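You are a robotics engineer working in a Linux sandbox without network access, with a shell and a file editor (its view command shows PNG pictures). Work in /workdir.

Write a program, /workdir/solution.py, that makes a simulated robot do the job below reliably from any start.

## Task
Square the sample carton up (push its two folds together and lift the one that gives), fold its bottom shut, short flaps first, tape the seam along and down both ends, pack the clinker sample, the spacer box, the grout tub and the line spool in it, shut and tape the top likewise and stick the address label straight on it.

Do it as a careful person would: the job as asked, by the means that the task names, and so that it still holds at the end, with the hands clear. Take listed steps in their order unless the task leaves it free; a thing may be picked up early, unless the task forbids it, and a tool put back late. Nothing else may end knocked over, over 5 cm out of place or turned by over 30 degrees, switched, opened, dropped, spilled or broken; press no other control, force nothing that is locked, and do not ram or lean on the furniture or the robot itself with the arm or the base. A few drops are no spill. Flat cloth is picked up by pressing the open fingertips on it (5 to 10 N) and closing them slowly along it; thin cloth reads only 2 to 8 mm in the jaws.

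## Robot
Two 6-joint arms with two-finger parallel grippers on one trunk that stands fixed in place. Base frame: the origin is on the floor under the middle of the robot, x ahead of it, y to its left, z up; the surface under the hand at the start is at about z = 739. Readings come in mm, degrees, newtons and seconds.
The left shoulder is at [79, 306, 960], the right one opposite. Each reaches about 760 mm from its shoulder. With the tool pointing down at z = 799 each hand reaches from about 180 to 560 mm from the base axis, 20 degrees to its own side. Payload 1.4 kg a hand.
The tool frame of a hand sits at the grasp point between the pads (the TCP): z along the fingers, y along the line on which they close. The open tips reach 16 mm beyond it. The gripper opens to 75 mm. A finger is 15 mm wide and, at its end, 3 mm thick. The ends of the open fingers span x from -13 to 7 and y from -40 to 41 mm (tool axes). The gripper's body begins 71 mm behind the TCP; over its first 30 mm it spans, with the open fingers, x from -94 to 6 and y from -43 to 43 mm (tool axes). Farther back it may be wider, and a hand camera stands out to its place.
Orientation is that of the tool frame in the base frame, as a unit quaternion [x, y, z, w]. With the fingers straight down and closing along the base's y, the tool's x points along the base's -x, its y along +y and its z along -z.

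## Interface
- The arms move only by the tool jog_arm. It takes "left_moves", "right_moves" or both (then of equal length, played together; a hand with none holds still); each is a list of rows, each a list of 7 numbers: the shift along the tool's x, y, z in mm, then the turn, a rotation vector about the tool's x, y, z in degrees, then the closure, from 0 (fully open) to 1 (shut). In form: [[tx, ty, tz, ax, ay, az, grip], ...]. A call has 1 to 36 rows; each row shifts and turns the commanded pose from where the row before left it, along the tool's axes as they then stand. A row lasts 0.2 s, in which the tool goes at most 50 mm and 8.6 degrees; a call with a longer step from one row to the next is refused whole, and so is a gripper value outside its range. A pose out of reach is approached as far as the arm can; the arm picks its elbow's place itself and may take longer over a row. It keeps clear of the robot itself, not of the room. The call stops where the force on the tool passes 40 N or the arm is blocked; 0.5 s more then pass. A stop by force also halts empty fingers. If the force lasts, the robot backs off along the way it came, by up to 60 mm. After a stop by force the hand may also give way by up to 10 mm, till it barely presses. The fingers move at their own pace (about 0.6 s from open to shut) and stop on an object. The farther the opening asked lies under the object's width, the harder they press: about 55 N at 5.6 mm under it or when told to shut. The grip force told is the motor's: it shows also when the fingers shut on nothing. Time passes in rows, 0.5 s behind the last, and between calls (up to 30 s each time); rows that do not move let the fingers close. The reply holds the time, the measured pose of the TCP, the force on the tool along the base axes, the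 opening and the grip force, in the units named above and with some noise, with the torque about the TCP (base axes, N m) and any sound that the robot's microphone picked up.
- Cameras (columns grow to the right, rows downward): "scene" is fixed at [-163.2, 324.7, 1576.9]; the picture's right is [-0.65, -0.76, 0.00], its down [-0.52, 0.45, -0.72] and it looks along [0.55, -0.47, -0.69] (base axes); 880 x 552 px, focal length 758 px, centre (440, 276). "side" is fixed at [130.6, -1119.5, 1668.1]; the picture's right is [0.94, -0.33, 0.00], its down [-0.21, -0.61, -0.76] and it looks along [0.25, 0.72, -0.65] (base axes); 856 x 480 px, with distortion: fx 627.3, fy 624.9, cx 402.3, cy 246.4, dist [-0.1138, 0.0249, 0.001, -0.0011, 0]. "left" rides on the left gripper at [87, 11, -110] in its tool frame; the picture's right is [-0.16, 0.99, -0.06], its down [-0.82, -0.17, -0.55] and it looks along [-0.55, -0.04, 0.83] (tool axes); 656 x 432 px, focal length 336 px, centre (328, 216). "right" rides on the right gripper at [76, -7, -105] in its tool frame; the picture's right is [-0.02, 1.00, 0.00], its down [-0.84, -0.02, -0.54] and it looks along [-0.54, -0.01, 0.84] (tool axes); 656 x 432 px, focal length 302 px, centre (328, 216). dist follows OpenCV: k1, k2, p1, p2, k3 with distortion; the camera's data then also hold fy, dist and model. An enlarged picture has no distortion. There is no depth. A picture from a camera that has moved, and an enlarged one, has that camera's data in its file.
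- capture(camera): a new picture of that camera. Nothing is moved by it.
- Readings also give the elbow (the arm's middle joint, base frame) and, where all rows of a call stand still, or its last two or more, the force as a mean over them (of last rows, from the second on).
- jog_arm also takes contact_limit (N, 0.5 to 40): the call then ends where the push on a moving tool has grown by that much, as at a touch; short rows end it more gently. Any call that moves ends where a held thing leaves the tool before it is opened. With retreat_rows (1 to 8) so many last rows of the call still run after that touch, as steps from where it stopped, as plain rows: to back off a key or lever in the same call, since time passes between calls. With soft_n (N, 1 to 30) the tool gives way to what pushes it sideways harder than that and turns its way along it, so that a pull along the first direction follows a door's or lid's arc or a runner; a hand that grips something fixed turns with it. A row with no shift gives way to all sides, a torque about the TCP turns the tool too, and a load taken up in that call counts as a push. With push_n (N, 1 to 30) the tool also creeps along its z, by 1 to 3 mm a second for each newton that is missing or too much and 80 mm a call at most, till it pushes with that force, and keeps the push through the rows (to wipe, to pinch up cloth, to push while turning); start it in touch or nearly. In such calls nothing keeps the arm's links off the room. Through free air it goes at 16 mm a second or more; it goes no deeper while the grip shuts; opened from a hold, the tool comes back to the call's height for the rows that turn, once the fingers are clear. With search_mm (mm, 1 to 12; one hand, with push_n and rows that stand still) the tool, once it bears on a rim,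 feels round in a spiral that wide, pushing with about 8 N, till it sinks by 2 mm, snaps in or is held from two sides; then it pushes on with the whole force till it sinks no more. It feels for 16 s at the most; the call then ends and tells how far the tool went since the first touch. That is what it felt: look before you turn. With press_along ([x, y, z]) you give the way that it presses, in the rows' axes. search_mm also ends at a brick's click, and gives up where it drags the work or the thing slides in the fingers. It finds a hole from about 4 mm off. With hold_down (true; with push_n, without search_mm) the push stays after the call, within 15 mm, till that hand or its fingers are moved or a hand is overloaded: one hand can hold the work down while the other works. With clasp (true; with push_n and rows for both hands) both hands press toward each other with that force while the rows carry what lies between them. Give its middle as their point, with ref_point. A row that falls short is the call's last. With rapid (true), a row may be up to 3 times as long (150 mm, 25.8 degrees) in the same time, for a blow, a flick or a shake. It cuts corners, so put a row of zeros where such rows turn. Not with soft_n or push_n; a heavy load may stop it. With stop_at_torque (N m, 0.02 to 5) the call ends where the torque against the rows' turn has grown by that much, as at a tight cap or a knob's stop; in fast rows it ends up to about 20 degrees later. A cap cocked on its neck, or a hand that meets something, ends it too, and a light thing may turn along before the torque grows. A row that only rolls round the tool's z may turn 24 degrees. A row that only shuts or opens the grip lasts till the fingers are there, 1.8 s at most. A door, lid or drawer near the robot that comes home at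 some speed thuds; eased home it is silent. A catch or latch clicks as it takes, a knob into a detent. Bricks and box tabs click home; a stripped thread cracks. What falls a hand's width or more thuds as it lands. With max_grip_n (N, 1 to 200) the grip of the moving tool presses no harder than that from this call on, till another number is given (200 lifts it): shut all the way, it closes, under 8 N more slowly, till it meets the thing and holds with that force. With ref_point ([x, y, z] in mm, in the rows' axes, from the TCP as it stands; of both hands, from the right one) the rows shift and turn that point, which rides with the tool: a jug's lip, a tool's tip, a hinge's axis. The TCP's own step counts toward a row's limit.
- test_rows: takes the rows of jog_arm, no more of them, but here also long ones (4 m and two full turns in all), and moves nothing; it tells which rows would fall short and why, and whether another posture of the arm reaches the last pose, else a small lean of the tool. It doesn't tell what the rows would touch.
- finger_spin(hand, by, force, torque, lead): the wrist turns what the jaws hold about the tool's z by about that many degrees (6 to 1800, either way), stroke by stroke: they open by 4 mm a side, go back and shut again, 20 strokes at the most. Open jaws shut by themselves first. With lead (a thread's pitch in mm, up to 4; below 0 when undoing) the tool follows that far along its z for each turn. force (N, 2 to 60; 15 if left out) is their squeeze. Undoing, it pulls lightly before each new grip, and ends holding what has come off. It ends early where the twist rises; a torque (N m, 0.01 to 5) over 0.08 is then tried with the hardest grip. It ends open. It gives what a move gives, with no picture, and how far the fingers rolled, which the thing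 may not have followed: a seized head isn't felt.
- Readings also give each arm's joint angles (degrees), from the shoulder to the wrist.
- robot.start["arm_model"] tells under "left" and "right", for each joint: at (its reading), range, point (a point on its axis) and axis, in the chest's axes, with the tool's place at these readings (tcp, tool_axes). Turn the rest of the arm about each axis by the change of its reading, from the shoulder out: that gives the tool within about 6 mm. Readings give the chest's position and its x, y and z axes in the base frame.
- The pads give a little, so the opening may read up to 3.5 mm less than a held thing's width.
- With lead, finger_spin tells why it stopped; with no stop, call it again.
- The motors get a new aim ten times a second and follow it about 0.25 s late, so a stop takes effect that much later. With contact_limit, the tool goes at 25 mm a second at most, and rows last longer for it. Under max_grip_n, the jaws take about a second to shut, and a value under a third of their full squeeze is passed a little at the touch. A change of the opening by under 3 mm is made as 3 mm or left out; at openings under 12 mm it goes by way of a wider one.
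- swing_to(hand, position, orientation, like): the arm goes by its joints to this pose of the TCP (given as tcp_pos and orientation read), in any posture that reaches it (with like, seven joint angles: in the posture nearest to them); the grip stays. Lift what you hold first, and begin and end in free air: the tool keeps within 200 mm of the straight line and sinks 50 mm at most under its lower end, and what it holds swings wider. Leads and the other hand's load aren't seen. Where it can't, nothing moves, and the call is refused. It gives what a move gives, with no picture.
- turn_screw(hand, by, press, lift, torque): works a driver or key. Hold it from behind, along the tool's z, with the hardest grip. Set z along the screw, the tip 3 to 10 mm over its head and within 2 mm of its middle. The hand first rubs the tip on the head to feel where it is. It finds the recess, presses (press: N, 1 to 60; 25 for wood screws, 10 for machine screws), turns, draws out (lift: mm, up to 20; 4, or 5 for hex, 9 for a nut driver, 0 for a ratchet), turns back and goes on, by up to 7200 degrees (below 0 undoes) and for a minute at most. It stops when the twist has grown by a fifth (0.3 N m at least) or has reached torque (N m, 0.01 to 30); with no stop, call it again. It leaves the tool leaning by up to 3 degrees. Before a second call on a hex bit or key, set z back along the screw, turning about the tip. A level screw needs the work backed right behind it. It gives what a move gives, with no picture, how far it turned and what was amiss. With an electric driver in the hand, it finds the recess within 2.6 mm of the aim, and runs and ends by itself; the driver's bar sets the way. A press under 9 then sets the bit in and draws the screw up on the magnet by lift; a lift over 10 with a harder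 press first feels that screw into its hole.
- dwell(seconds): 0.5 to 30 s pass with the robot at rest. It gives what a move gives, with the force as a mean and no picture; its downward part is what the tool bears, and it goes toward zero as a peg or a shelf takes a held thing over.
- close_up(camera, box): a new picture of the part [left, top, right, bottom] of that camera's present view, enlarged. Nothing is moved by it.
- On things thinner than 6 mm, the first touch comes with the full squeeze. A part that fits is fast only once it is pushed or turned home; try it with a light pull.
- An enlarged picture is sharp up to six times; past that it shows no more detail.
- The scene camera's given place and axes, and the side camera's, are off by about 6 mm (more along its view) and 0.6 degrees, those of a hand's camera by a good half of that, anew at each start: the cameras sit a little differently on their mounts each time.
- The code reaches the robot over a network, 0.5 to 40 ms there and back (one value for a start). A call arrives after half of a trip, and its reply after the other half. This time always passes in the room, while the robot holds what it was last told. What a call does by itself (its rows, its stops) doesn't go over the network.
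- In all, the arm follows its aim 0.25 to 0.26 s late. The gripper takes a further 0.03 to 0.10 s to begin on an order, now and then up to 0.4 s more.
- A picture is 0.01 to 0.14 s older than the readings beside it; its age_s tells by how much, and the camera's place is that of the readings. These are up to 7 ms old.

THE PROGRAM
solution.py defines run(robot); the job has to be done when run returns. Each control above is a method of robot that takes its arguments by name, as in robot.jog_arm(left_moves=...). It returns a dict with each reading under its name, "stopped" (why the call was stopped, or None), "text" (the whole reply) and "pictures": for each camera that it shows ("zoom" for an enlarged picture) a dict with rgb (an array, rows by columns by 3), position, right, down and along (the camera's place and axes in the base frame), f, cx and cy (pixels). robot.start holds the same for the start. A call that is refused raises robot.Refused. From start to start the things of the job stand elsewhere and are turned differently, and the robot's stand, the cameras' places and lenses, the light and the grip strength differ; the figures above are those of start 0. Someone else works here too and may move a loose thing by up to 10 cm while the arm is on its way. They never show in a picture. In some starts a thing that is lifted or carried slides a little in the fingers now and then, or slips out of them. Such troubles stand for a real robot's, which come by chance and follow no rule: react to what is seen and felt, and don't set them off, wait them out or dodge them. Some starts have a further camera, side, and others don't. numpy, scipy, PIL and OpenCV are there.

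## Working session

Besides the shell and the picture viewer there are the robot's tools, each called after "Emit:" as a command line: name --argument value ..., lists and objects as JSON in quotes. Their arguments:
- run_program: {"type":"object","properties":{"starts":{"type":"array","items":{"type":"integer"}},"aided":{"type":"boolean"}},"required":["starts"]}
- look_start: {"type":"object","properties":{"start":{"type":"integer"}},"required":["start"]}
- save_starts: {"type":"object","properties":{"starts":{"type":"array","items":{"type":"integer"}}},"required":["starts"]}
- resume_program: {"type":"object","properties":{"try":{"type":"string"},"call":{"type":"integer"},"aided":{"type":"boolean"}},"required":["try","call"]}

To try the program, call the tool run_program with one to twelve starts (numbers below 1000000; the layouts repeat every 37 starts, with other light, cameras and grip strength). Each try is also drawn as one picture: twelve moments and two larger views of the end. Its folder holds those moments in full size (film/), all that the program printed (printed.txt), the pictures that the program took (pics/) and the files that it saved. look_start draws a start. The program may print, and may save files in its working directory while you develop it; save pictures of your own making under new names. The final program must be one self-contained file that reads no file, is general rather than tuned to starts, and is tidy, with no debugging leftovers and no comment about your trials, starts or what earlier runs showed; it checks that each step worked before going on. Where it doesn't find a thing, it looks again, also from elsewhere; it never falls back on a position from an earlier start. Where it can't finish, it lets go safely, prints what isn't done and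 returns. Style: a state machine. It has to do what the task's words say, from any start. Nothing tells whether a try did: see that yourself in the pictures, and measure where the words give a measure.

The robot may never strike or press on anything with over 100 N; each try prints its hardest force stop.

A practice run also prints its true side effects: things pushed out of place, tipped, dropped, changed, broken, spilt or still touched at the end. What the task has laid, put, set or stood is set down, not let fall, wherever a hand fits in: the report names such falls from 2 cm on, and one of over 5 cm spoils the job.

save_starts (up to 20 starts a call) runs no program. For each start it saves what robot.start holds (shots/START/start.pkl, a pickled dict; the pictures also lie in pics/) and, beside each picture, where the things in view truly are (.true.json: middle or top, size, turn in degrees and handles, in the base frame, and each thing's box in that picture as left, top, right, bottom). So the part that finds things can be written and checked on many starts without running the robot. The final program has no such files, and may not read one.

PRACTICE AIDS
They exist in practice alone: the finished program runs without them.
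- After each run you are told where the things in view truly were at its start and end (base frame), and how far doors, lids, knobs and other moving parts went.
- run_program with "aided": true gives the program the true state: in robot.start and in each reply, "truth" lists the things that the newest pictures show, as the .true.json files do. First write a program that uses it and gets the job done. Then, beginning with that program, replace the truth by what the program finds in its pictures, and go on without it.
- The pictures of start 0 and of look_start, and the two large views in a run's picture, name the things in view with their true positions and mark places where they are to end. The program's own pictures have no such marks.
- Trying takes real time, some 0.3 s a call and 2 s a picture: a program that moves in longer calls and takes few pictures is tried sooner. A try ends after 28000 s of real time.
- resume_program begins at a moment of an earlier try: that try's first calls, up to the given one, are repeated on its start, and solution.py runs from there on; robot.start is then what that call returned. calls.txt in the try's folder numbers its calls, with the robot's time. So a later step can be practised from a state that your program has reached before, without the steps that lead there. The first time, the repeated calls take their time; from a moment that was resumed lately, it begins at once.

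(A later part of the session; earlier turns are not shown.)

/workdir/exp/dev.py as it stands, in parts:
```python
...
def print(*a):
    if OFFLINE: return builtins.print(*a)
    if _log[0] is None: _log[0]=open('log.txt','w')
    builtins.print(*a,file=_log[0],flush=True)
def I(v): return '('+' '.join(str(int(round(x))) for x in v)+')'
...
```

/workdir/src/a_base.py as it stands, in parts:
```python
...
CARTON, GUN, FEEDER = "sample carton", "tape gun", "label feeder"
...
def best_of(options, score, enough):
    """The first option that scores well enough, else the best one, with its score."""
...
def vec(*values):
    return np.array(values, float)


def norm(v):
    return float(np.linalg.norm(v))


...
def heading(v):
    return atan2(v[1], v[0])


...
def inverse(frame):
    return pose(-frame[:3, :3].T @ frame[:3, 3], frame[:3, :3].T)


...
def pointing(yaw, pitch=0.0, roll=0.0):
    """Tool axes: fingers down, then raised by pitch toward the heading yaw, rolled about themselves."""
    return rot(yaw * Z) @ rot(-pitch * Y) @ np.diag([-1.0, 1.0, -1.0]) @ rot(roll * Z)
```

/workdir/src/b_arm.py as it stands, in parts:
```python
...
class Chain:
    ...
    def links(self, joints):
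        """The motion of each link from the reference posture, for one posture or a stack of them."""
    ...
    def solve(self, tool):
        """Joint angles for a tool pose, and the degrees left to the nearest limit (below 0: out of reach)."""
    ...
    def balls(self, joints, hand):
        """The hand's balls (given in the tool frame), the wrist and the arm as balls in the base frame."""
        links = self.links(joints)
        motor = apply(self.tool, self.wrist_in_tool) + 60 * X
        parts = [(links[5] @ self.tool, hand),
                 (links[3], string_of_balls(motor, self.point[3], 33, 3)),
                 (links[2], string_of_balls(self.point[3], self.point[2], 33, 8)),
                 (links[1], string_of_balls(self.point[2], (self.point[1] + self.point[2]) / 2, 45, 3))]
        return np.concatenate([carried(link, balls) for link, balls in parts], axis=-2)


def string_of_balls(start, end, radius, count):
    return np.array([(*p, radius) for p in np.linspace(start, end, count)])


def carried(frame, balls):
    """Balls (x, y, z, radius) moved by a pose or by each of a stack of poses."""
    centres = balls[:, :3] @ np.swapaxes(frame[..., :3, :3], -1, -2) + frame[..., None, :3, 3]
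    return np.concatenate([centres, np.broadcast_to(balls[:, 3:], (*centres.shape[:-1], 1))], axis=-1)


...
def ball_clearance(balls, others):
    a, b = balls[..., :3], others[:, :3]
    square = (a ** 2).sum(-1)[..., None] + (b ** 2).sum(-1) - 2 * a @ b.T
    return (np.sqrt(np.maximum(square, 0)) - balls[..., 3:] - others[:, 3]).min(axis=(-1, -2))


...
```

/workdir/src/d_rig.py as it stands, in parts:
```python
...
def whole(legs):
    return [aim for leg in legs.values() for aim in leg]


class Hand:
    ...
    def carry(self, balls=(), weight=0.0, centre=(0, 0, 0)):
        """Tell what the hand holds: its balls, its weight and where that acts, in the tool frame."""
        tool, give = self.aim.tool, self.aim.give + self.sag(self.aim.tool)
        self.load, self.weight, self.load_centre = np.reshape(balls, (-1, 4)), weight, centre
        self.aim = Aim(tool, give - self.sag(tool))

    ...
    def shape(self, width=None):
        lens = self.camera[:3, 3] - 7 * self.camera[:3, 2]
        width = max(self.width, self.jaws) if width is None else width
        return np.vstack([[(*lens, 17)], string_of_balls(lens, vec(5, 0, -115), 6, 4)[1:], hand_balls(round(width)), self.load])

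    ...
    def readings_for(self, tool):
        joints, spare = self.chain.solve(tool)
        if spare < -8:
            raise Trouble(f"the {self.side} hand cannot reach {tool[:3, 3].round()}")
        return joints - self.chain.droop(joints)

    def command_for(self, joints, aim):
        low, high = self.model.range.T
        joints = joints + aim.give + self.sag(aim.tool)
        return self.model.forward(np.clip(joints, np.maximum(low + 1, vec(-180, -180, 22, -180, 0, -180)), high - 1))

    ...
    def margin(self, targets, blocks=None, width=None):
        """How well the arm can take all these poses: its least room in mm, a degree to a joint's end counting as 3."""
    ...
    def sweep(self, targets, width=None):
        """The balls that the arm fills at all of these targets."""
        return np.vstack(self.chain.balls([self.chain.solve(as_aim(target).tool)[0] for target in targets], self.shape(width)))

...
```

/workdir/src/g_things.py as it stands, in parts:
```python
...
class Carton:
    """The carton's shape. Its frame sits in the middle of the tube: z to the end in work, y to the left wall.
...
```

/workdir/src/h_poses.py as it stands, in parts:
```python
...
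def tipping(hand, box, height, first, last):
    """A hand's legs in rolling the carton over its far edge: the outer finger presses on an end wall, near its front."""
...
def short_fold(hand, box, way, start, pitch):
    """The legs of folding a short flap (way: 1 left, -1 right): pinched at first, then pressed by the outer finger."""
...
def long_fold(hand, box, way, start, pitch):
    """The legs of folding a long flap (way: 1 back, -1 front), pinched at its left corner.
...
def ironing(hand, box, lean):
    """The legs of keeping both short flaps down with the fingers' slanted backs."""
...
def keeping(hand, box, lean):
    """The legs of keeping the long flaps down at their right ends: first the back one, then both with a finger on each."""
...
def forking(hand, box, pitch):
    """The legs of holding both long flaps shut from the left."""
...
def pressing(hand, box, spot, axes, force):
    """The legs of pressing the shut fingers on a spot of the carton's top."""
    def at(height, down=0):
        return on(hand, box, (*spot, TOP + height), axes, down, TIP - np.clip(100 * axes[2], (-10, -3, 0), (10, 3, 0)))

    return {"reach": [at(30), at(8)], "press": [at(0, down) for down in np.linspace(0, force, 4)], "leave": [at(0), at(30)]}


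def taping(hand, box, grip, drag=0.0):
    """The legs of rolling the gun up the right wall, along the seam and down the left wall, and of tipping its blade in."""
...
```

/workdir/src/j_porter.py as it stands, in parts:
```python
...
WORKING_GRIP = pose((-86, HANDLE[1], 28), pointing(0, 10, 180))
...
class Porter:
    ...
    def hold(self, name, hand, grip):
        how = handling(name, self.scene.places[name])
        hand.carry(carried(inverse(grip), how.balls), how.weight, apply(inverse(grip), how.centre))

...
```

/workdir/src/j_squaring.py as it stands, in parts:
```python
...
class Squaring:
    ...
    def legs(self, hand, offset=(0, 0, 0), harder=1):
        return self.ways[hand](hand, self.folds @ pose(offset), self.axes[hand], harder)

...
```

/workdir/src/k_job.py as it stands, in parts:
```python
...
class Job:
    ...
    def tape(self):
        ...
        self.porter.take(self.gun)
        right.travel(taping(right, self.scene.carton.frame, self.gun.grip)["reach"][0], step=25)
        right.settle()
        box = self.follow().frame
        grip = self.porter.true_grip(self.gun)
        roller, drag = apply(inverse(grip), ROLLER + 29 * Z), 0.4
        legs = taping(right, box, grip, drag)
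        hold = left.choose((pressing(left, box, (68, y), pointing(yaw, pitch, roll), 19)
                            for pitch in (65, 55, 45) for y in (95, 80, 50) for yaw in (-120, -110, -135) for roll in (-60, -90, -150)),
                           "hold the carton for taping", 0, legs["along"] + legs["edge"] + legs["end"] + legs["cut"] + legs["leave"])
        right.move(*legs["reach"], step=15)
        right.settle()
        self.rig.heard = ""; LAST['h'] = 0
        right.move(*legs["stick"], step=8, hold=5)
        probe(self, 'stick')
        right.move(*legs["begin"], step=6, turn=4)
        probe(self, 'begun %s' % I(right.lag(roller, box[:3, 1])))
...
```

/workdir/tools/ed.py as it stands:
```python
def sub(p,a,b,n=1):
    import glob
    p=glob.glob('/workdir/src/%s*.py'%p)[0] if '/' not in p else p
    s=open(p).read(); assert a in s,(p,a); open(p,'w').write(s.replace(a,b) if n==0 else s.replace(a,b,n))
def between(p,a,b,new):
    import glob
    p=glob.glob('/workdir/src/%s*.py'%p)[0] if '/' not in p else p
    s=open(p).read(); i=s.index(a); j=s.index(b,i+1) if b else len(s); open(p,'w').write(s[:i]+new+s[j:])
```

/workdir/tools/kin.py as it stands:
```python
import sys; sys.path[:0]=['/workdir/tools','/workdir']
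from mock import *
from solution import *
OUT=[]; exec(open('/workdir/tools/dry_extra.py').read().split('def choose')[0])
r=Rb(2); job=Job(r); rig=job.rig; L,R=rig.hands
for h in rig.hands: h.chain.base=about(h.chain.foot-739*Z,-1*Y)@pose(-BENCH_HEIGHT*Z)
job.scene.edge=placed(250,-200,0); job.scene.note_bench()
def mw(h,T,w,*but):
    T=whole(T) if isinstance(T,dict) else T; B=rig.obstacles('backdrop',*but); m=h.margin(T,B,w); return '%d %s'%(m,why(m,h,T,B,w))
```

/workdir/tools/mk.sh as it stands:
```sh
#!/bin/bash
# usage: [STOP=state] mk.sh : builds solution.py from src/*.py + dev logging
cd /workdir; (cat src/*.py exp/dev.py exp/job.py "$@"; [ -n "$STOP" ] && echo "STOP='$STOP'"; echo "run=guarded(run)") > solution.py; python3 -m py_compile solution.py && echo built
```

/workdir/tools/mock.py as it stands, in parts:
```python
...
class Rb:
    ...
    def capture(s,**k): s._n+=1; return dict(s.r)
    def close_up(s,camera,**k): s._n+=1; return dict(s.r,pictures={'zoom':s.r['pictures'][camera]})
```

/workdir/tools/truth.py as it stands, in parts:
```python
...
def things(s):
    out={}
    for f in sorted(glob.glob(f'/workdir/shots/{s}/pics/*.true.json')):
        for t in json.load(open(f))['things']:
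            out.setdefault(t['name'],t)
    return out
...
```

```bash
cd /workdir && cat > tools/simclr.py <<'E'
def seg(b,p,q,r):
    t=np.clip((b[:,:3]-p)@(q-p)/((q-p)@(q-p)),0,1); return (np.linalg.norm(b[:,:3]-p-t[:,None]*(q-p),axis=1)-b[:,3]-r).min()
def cq(h,a): return h.model.solve(h.command_for(h.readings_for(a.tool),a))[0]
def rballs(T):
    s=R.shape(0)[:44].copy(); s[7:16,3]+=20.5; return np.vstack(R.model.balls([cq(R,a) for a in T],s))
def simclr(l,b):
    M=L.model; K=M.links(l); f,u=carried(inverse(K[2]),b),carried(inverse(K[1]),b)
    return min(ball_clearance(M.balls(l,L.shape(0))[:47],b),seg(f,M.point[2]+(11,-36,65),M.point[3],28.6),seg(u,M.point[2]-19*Y,M.point[2]+19*Y,22))-15
E
cat > tmp/v.py <<'E'
exec(open('tools/kin.py').read()); exec(open('tools/simclr.py').read())
job.scene.places[GUN]=vec(0,0,0); job.porter.hold(GUN,R,WORKING_GRIP)
for W,s in (((485,-192,27),False),((490,-195,31),False),((490,-195,37),False),((470,-225,28),False),((470,-225,34),False),((470,-225,28),True),((470,-225,34),True),((445,-250,25),False),((445,-250,30),True),((500,-150,33),False),((500,-150,40),True)):
    c=Carton(*W,False,s); legs=taping(R,c.frame,WORKING_GRIP,0.4); T=legs['along']+legs['edge']+legs['end']+legs['cut']+legs['leave']; A=R.sweep(T,21); C=rballs(T); out=[]
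    for x,y,pitch,yaw,roll in itertools.product((68,),(100,70,40),(25,35,45,55,65),(-185,-170,-155,-140,-120),(-120,-90,-60)):
        p=pressing(L,c.frame,(x,y),pointing(yaw,pitch,roll),19); m=L.margin(whole(p),rig.things['bench'],0)
        if m>5: out.append((m,ball_clearance(L.sweep(p['press'][-1:],0),A),simclr(cq(L,p['press'][-1]),C),(y,pitch,yaw,roll),p))
    out.sort(key=lambda o:-min(o[:3])); print(W,s,'Rm%d'%R.margin(whole(legs),rig.things['bench'],21),*['%d/%d/%d%s'%(*o[:3],I(o[3])) for o in out[:3]],I([simclr(cq(L,out[0][4]['press'][-1]),rballs([a])) for a in T[:8]]))
E
python3 tmp/v.py
```

```text
(485, -192, 27) False Rm82 87/-3/-3(100 65 -120 -120) 79/11/-4(100 65 -120 -90) 56/7/-10(100 65 -120 -60) (70 7 -4 0 9 26 34 42)
(490, -195, 31) False Rm75 96/13/15(100 65 -120 -90) 95/24/10(100 65 -120 -60) 75/2/3(70 65 -120 -90) (82 27 15 19 28 45 50 57)
(490, -195, 37) False Rm-106 114/34/42(100 65 -120 -60) 99/31/33(100 55 -120 -60) 37/27/44(100 65 -140 -120) (97 56 43 50 56 73 73 77)
(470, -225, 28) False Rm69 97/13/13(100 65 -120 -90) 79/26/8(100 65 -120 -60) 55/2/4(70 65 -120 -90) (86 24 13 18 27 43 50 57)
(470, -225, 34) False Rm46 114/34/42(100 65 -120 -60) 82/31/32(100 55 -120 -60) 95/27/30(70 65 -120 -60) (100 55 43 49 55 72 73 78)
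(470, -225, 28) True Rm27 99/33/22(100 65 -120 -60) 97/13/26(100 65 -120 -90) 64/25/11(100 55 -120 -60) (74 36 23 28 37 62 61 59)
(470, -225, 34) True Rm18 115/34/46(100 65 -120 -60) 119/31/39(100 55 -120 -60) 53/27/44(100 65 -140 -120) (96 61 46 55 67 87 84 82)
(445, -250, 25) False Rm63 92/13/11(100 65 -120 -90) 70/27/6(100 65 -120 -60) 43/2/3(70 65 -120 -90) (89 22 12 17 27 43 50 58)
(445, -250, 30) True Rm19 112/34/43(100 65 -120 -60) 106/31/36(100 55 -120 -60) 108/27/30(70 65 -120 -60) (93 57 44 53 63 84 81 79)
(500, -150, 33) False Rm85 91/13/10(100 65 -120 -90) 93/15/6(100 65 -120 -60) 91/0/3(100 55 -120 -90) (68 22 10 16 22 44 47 50)
(500, -150, 40) True Rm27 70/37/47(100 65 -140 -60) 110/34/45(100 65 -120 -60) 72/33/48(100 65 -140 -90) (85 63 47 58 64 79 83 79)
```

```bash
cd /workdir && cat > tmp/e.py <<'E'
exec(open('tools/ed.py').read())
sub('b_','(links[2], string_of_balls(self.point[3], self.point[2], 33, 8)),','(links[2], string_of_balls(self.point[3], self.point[2] + 60 * Z, 33, 8)),')
sub('k_','for y in (95, 80, 50) for yaw in (-120, -110, -135) for roll in (-60, -90, -150))','for y in (95, 70) for yaw in (-120, -135) for roll in (-70, -90, -120))')
E
python3 tmp/e.py; tools/mk.sh; cat > tools/wmap.py <<'E'
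exec(open('tools/kin.py').read()); exec(open('tools/simclr.py').read())
from multiprocessing import Pool
B=rig.things['bench']; job.scene.places[GUN]=vec(0,0,0)
def best(h,ways,w): return best_of(ways,lambda l:h.margin(whole(l),B,w),30)[1]
def ev(W):
    M={}
    for s in (False,True):
        c=Carton(*W,False,s); b=c.frame; R.carry(); m={}
        m['sf']=min(best(R,(short_fold(R,b,k,0,p) for p in (15,20,10,30,40)),40) for k in (1,-1))
        m['lf']=min(best(L,(long_fold(L,b,k,0,p) for p in (72,78,84,90)),40) for k in (1,-1))
        m['ir']=best(R,(ironing(R,b,l) for l in (14,20,26,32)),0); m['kp']=best(R,(keeping(R,b,l) for l in (24,16,8,0)),45)
        m['fk']=best(L,(forking(L,b,p) for p in (45,52,60)),49)
        if not s: m['tip']=min(best(h,(tipping(h,b,34,*l) for l in itertools.product((80,65,50,35),(0,10,20,30,42))),75) for h in rig.hands)
        job.porter.hold(GUN,R,WORKING_GRIP); g=taping(R,b,WORKING_GRIP,.4); m['tp']=R.margin(whole(g),[],21) if 0 else min(3*R.chain.solve(a.tool)[1] for a in whole(g))
        if m['tp']>0:
            T=g['along']+g['edge']+g['end']; C=rballs(T); m['hold']=max(simclr(cq(L,pressing(L,b,(68,95),pointing(y,65,r),19)['press'][-1]),C) for y in (-120,-135) for r in (-70,-90))
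        M.update({k+'BT'[s]:v for k,v in m.items()})
    k=min(M,key=M.get); return '%d:%s'%(W[2],'%d%s'%(M[k]+100*(M[k]<-99),k) if M[k]<25 else 'ok')
G=[(425,-270),(445,-250),(470,-250),(450,-220),(470,-225),(450,-190),(470,-195),(490,-195),(510,-185),(470,-160),(490,-150),(510,-150)]
J=[(x,y,round(heading(vec(x-79,y+306))+d)) for x,y in G for d in (14,17,20,23,26,29)]
with Pool() as p: o=p.map(ev,J)
for i,g in enumerate(G): print(g,*o[6*i:6*i+6])
E
timeout 500 python3 tools/wmap.py
```

```text
builtmultiprocessing.pool.RemoteTraceback: 
"""
Traceback (most recent call last):
  File "/workdir/tools/wmap.py", line 16, in ev
    T=g['along']+g['edge']+g['end']; C=rballs(T); m['hold']=max(simclr(cq(L,pressing(L,b,(68,95),pointing(y,65,r),19)['press'][-1]),C) for y in (-120,-135) for r in (-70,-90))
                                                            ~~~^^^^^^^^^^^^^^^^^^^^^^^^^^^^^^^^^^^^^^^^^^^^^^^^^^^^^^^^^^^^^^^^^^^^^^^^^^^^^^^^^^^^^^^^^^^^^^^^^^^^^^^^^^^^^^^^
  File "/workdir/tools/wmap.py", line 16, in <genexpr>
    T=g['along']+g['edge']+g['end']; C=rballs(T); m['hold']=max(simclr(cq(L,pressing(L,b,(68,95),pointing(y,65,r),19)['press'][-1]),C) for y in (-120,-135) for r in (-70,-90))
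                                                                       ~~^^^^^^^^^^^^^^^^^^^^^^^^^^^^^^^^^^^^^^^^^^^^^^^^^^^^^^^^^^
  File "<string>", line 3, in cq
  File "/workdir/solution.py", line 481, in readings_for
    raise Trouble(f"the {self.side} hand cannot reach {tool[:3, 3].round()}")
solution.Trouble: the left hand cannot reach [ 467. -149.  196.]
"""

The above exception was the direct cause of the following exception:

Traceback (most recent call last):
  File "/workdir/tools/wmap.py", line 21, in <module>
    with Pool() as p: o=p.map(ev,J)
                        ~~~~~^^^^^^
solution.Trouble: the left hand cannot reach [ 467. -149.  196.]
```

```bash
cd /workdir && sed -i 's/^def cq.*/def cq(h,a): return h.model.solve(h.command_for(h.chain.solve(a.tool)[0],a))[0]/' tools/simclr.py && timeout 500 python3 tools/wmap.py 2>&1 | tail -12
```

```text
(425, -270) 20:-3holdB 23:11lfT 26:0tipB 29:0tipB 32:-12tipB 35:-15tipB
(445, -250) 23:0holdB 26:12lfT 29:8lfT 32:-1tipB 35:-2tipB 38:-14tipB
(470, -250) 22:-14holdT 25:2holdB 28:2tipB 31:-1tipB 34:-3tipB 37:-14tipB
(450, -220) 27:10lfT 30:5lfT 33:0lfT 36:-2lfT 39:-4lfT 42:-1tipB
(470, -225) 26:0holdB 29:18holdB 32:13lfT 35:0tipB 38:-2tipB 41:-3irB
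(450, -190) 31:0lfT 34:-1lfT 37:-4lfT 40:-5lfT 43:-6lfT 46:-1irB
(470, -195) 30:6lfT 33:9lfT 36:4lfT 39:0lfT 42:0tipB 45:-8tpB
(490, -195) 29:3holdB 32:13lfT 35:16lfT 38:0kpB 41:-17kpB 44:-40tpB
(510, -185) 30:-3holdB 33:-12kpB 36:-2kpB 39:-19kpB 42:-44tpB 45:-90tpB
(470, -160) 34:-1lfT 37:0lfT 40:-1lfT 43:0lfT 46:0lfT 49:-19tpB
(490, -150) 35:-1lfT 38:0lfT 41:-13kpB 44:-12kpB 47:-27tpB 50:-73tpB
(510, -150) 34:-12kpB 37:-1tipB 40:-18kpB 43:-27kpB 46:-63tpB 49:-109tpB
```

```bash
cd /workdir
sed -i 's/^WORK_PLACES = .*/WORK_PLACES = ((470, -225, 32), (485, -200, 34), (445, -250, 29), (425, -270, 26), (505, -180, 35))/' src/k_job.py; tools/mk.sh exp/cut.py && timeout 200 python3 tools/dry.py 23 | tail -3
```

```text
built
23 n370 13s W1 sq 0/35/0 0/16/0 R:gun R:gun R:gun
```

Emit:
run_program --starts '[23]' --aided true

```text
start 23: the program ran to its end; ended at 806 s after 783 calls; force stops 0; side effects: sample carton back bottom is still touched; parcel gun is still touched; picture: runs/081_start23/film.png
truly, at the start (base frame, mm): sample carton middle [434.0, -96.0, 751.0], turned -84.0 degrees; clinker sample middle [366.0, 97.0, 761.0], turned 67.0 degrees; sample carton inside top [390.0, -100.0, 832.0], turned -84.0 degrees; spacer box middle [455.0, 182.0, 767.0], turned -148.0 degrees; grout tub middle [386.0, 288.0, 767.0], turned 45.0 degrees; line spool middle [625.0, 12.0, 767.0], turned -45.0 degrees; address label middle [585.0, 139.0, 824.0], turned -85.0 degrees; sample carton left bottom flap middle [344.0, -75.0, 757.0], turned to 0.0 degrees (shut 90.0, open 0.0); sample carton front bottom flap middle [343.0, -105.0, 751.0], turned to 0.0 degrees (shut 90.0, open 0.0); sample carton left wall middle [431.0, -66.0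, 757.0], turned to 2.0 degrees (shut 90.0, open 0.0); sample carton back bottom flap middle [359.0, -264.0, 760.0], turned to 0.0 degrees (shut 90.0, open 0.0); sample carton left top flap middle [518.0, -58.0, 757.0], turned to 0.0 degrees (shut 90.0, open 0.0); sample carton back wall middle [450.0, -255.0, 760.0], turned to 178.0 degrees (shut 90.0, open 0.0); sample carton front top flap middle [525.0, -87.0, 751.0], turned to 0.0 degrees (shut 90.0, open 0.0); sample carton right bottom flap middle [366.0, -294.0, 753.0], turned to -0.0 degrees (shut 90.0, open 0.0); sample carton right wall middle [453.0, -285.0, 753.0], turned to 2.0 degrees (shut 90.0, open 0.0)
truly, at the end (base frame, mm): sample carton middle [467.0, -258.0, 880.0], turned -46.0 degrees; clinker sample middle [366.0, 97.0, 761.0], turned 67.0 degrees; sample carton inside top [526.0, -202.0, 925.0], turned -46.0 degrees; spacer box middle [455.0, 182.0, 767.0], turned -148.0 degrees; grout tub middle [386.0, 288.0, 767.0], turned 45.0 degrees; line spool middle [625.0, 12.0, 767.0], turned -45.0 degrees; address label middle [585.0, 139.0, 824.0], turned -85.0 degrees; sample carton left bottom flap middle [477.0, -149.0, 927.0], turned to 90.0 degrees (shut 90.0, open 0.0); red tape gun middle [382.0, -13.0, 1143.0], turned -57.0 degrees; sample carton left wall middle [448.0, -120.0, 880.0], turned to 90.6 degrees (shut 90.0, open 0.0); sample carton back bottom flap middle [555.0, -172.0, 931.0], turned to 90.3 degrees (shut 90.0, open 0.0); sample carton back wall middle [584.0, -144.0, 880.0], turned to 89.4 degrees (shut 90.0, open 0.0); sample carton front bottom flap middle [497.0, -230.0, 931.0], turned to 89.9 degrees (shut 90.0, open 0.0); sample carton left top flap middle [449.0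, -121.0, 793.0], turned to 1.1 degrees (shut 90.0, open 0.0); sample carton back top flap middle [584.0, -144.0, 789.0], turned to 0.9 degrees (shut 90.0, open 0.0); sample carton right bottom flap middle [575.0, -253.0, 927.0], turned to 90.0 degrees (shut 90.0, open 0.0)
truly, parts that move: sample carton left bottom flap turns from 90 (shut) to 0 (open) degrees: 0 at the start, -1.3 to 127.7 on the way, 90 at the end; sample carton front bottom flap turns from 90 (shut) to 0 (open) degrees: 0 at the start, -3 to 90.3 on the way, 89.9 at the end; sample carton left wall turns from 90 (shut) to 0 (open) degrees: 2 at the start, 2 to 135 on the way, 90.6 at the end; sample carton back bottom flap turns from 90 (shut) to 0 (open) degrees: 0 at the start, -7.8 to 90.3 on the way, 90.3 at the end; sample carton left top flap turns from 90 (shut) to 0 (open) degrees: 0 at the start, 0 to 1.3 on the way, 1.1 at the end; sample carton back wall turns from 90 (shut) to 0 (open) degrees: 178 at the start, 45 to 178 on the way, 89.4 at the end; sample carton front top flap turns from 90 (shut) to 0 (open) degrees: 0 at the start, 0 to 2.8 on the way, 2.6 at the end; sample carton right bottom flap turns from 90 (shut) to 0 (open) degrees: -0 at the start, -0.4 to 125.5 on the way, 90 at the end
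```

```bash
cd /workdir && sed -n '/ out /,$p' runs/081_start23/log.txt | sed 's/ F 90 90 90 90//'
```

```text
  370 out d(-7 5 1)(0 0 -3) W90 F 89 89 80 61 L(-13 132 75)f(-1 0 -1)w23.5 R(8 -73 73)f(0 0 6)w44.5 
  373 shut d(-8 5 1)(0 0 -3) W90 F 90 90 90 71 L(-11 132 75)f(0 0 0)w23.5 R(8 -74 56)f(1 -1 19)w44.2 
  377 track (479 -200 31) W91 (90 90 90 90) q0.45 | true d(-2 0 1)(0 0 0) W90 F 90 90 90 71
  396 track (477 -201 31) W91 (90 90 90 90) q0.49 | true d(0 0 1)(0 0 0) W90
396 TAPE
  403 find tape gun (399 -493 75) q0.67 err (-3 1 0)
  427 track (476 -202 31) W91 (90 90 90 90) q0.48 | true d(1 0 1)(0 0 0) W91
  slip tape gun (-2 1 4 0 0 0) q0.51 true centre (-35 -9 34)(-128 -26 34)
  441 stick d(1 0 1)(0 0 0) W91 L(4 57 47)f(1 1 19)w48.6 roller(-1 -121 -1) lean -31 f(0 -7 -4) 
  446 begun (4 0) d(0 1 1)(0 0 0) W91 L(4 57 47)f(0 0 18)w48.6 roller(-2 -25 62) lean 0 f(-1 -1 -1) rip, rip, riprip, rip
  467 edge lag -3 -0.3 d(1 1 1)(0 0 0) W90 L(72 89 46)f(-1 0 19)w0.0 roller(-2 127 59) lean 59 f(0 -1 -5) rip, rip, rip, rip, riprip, rip
  470 end lag 0 0.0  L(72 89 46)f(0 0 19)w0.0 roller(-5 119 -23) lean 60 f(0 3 -4) rip
  473 cut d(1 1 1)(0 0 0) W91 L(72 89 46)f(1 -1 17)w0.0 roller(-4 121 -22) lean 42 f(0 5 -3) 
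  476 cut  L(72 89 46)f(1 -1 18)w0.0 roller(0 125 -12) lean 35 f(0 5 -3) 
  479 cut d(1 0 1)(0 0 0) W91 L(71 89 46)f(1 0 18)w0.0 roller(0 124 -7) lean 34 f(0 5 -2) 
  482 cut  L(71 89 46)f(0 0 18)w0.0 roller(0 123 -2) lean 32 f(0 4 -3) 
  485 cut  L(71 89 46)f(0 0 18)w0.0 roller(-1 123 1) lean 30 f(0 3 -4) snap
A 124,66,59r 130,54,58 128,49,58 128,47,58r 128,44,58 128,34,58r 128,23,58 127,12,58r 128,1,58 128,-10,58 127,-22,58 114,-14,43 119,-5,36 118,0,34 117,6,32snap
   >> # 525 the left forearm leant on something, up to 6 N 
B 135,59,58r 134,42,58 133,33,58 133,21,58 134,11,58 133,0,58 134,-12,58 134,-22,58 113,-21,61 114,-14,43 120,-7,36 118,0,34 118,5,32 117,9,30snap
   >> # 563 the left forearm leant on something, up to 5 N 
C 134,59,58r 139,48,58 139,36,58 117,41,60 113,41,60r 113,23,61 113,12,60r 113,1,61 113,-10,61 113,-22,61 114,-14,43 119,-6,36 118,-0,34 117,6,32snap
   >> # 603 the left forearm leant on something, up to 4 N 
l52 124,56,58r . r . r . . . . 115,-22,54 . . . . 120,13,29snap
   >> # 643 the left forearm leant on something, up to 7 N 
l46 124,58,58r . r r r . . . . 115,-19,48 . . . . 120,12,30snap
l41 124,58,58r . r . 114,17,43rsnap
l36 123,55,59r . r . 115,18,38rsnap
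   >> # 717 the left forearm leant on something, up to 6 N 
ramp 127,62,58r . r r . 117,-2,44snap
air 125,62,58r . r r . . . . . 145,-14,28 . . . . . 123,19,27snap
```

```bash
cd /workdir
cat > solution.py <<'E'
import cv2, numpy as np
def run(robot):
    s=robot.start; P=np.array(s['left_tcp_pos'])+(-20,0,-15); ims=[]
    for c in ('left','scene','side'):
        p=robot.capture(camera=c)['pictures'][c]; d=P-np.array(p['position']); z=d@p['along']; u=p['cx']+p['f']*(d@p['right'])/z; v=p['cy']+p['f']*(d@p['down'])/z; r=min(200,p['f']*130/z); H,W=p['rgb'].shape[:2]
        q=robot.close_up(camera=c,box=[int(max(0,u-r)),int(max(0,v-r)),int(min(W,u+r)),int(min(H,v+r))])['pictures']['zoom']['rgb']; ims.append(cv2.resize(q,(q.shape[1]*450//q.shape[0],450)))
    cv2.imwrite('m.jpg',np.hstack(ims)[...,::-1])
E
```

```text
(no output)
```

Emit:
resume_program --try "075_start13" --call 1133 --aided true

```text
start 13: the program ran to its end; ended at 1304 s after 6 calls; force stops 0; side effects: sample carton front top is still touched; parcel gun is still touched; picture: runs/082_start13/film.png
truly, at the start (base frame, mm): sample carton middle [433.0, -211.0, 735.0], turned -91.0 degrees; clinker sample middle [396.0, 40.0, 746.0], turned 93.0 degrees; sample carton inside top [388.0, -210.0, 817.0], turned -91.0 degrees; spacer box middle [555.0, 14.0, 752.0], turned 4.0 degrees; grout tub middle [470.0, 186.0, 751.0], turned -150.0 degrees; line spool middle [346.0, 216.0, 753.0], turned -103.0 degrees; address label middle [588.0, 133.0, 809.0], turned -103.0 degrees; sample carton left bottom flap middle [346.0, -179.0, 742.0], turned to 0.0 degrees (shut 90.0, open 0.0); sample carton front bottom flap middle [341.0, -209.0, 735.0], turned to 0.0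 degrees (shut 90.0, open 0.0); sample carton left wall middle [433.0, -181.0, 742.0], turned to 2.0 degrees (shut 90.0, open 0.0); sample carton back bottom flap middle [338.0, -369.0, 745.0], turned to 0.0 degrees (shut 90.0, open 0.0); sample carton back wall middle [429.0, -371.0, 745.0], turned to 178.0 degrees (shut 90.0, open 0.0); sample carton right bottom flap middle [341.0, -399.0, 738.0], turned to -0.0 degrees (shut 90.0, open 0.0); sample carton left top flap middle [521.0, -183.0, 742.0], turned to 0.0 degrees (shut 90.0, open 0.0); sample carton right wall middle [428.0, -402.0, 738.0], turned to 2.0 degrees (shut 90.0, open 0.0); sample carton front top flap middle [524.0, -213.0, 735.0], turned to 0.0 degrees (shut 90.0, open 0.0)
truly, at the end (base frame, mm): sample carton middle [543.0, -174.0, 803.0], turned -62.0 degrees; address label middle [588.0, 133.0, 809.0], turned -103.0 degrees; red tape gun middle [525.0, -303.0, 1045.0], turned -22.0 degrees; sample carton left top flap middle [432.0, -151.0, 841.0], turned to 90.0 degrees (shut 90.0, open 0.0); sample carton front top flap middle [503.0, -196.0, 849.0], turned to 90.3 degrees (shut 90.0, open 0.0); sample carton left wall middle [418.0, -113.0, 794.0], turned to 90.7 degrees (shut 90.0, open 0.0); sample carton back top flap middle [429.0, -232.0, 840.0], turned to 90.2 degrees (shut 90.0, open 0.0); sample carton front bottom flap middle [512.0, -191.0, 748.0], turned to 90.0 degrees (shut 90.0, open 0.0); sample carton right top flap middle [500.0, -276.0, 841.0], turned to 90.0 degrees (shut 90.0, open 0.0); sample carton back bottom flap middle [439.0, -227.0, 740.0], turned to 90.0 degrees (shut 90.0, open 0.0); sample carton back wall middle [398.0, -249.0, 786.0], turned to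 89.3 degrees (shut 90.0, open 0.0); sample carton right wall middle [523.0, -310.0, 794.0], turned to 90.7 degrees (shut 90.0, open 0.0); label feeder middle [614.0, 128.0, 771.0], turned -103.0 degrees; leaflet middle [760.0, -204.0, 866.0], turned -90.0 degrees; crayon pack middle [554.0, 296.0, 745.0], turned 9.0 degrees; pouch pack middle [815.0, 179.0, 757.0], turned -80.0 degrees
truly, parts that move: sample carton left bottom flap turns from 90 (shut) to 0 (open) degrees: 0 at the start, 0 to 124.7 on the way, 89.7 at the end; sample carton front bottom flap turns from 90 (shut) to 0 (open) degrees: 0 at the start, -2 to 90.3 on the way, 90 at the end; sample carton left wall turns from 90 (shut) to 0 (open) degrees: 2 at the start, 2 to 135 on the way, 90.7 at the end; sample carton back bottom flap turns from 90 (shut) to 0 (open) degrees: 0 at the start, -3.4 to 90.3 on the way, 90 at the end; sample carton back wall turns from 90 (shut) to 0 (open) degrees: 178 at the start, 45 to 178 on the way, 89.3 at the end; sample carton right bottom flap turns from 90 (shut) to 0 (open) degrees: -0 at the start, -0 to 123.8 on the way, 89.7 at the end; sample carton left top flap turns from 90 (shut) to 0 (open) degrees: 0 at the start, -1.6 to 121.6 on the way, 90 at the end; sample carton right wall turns from 90 (shut) to 0 (open) degrees: 2 at the start, 2 to 135 on the way, 90.7 at the end
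```

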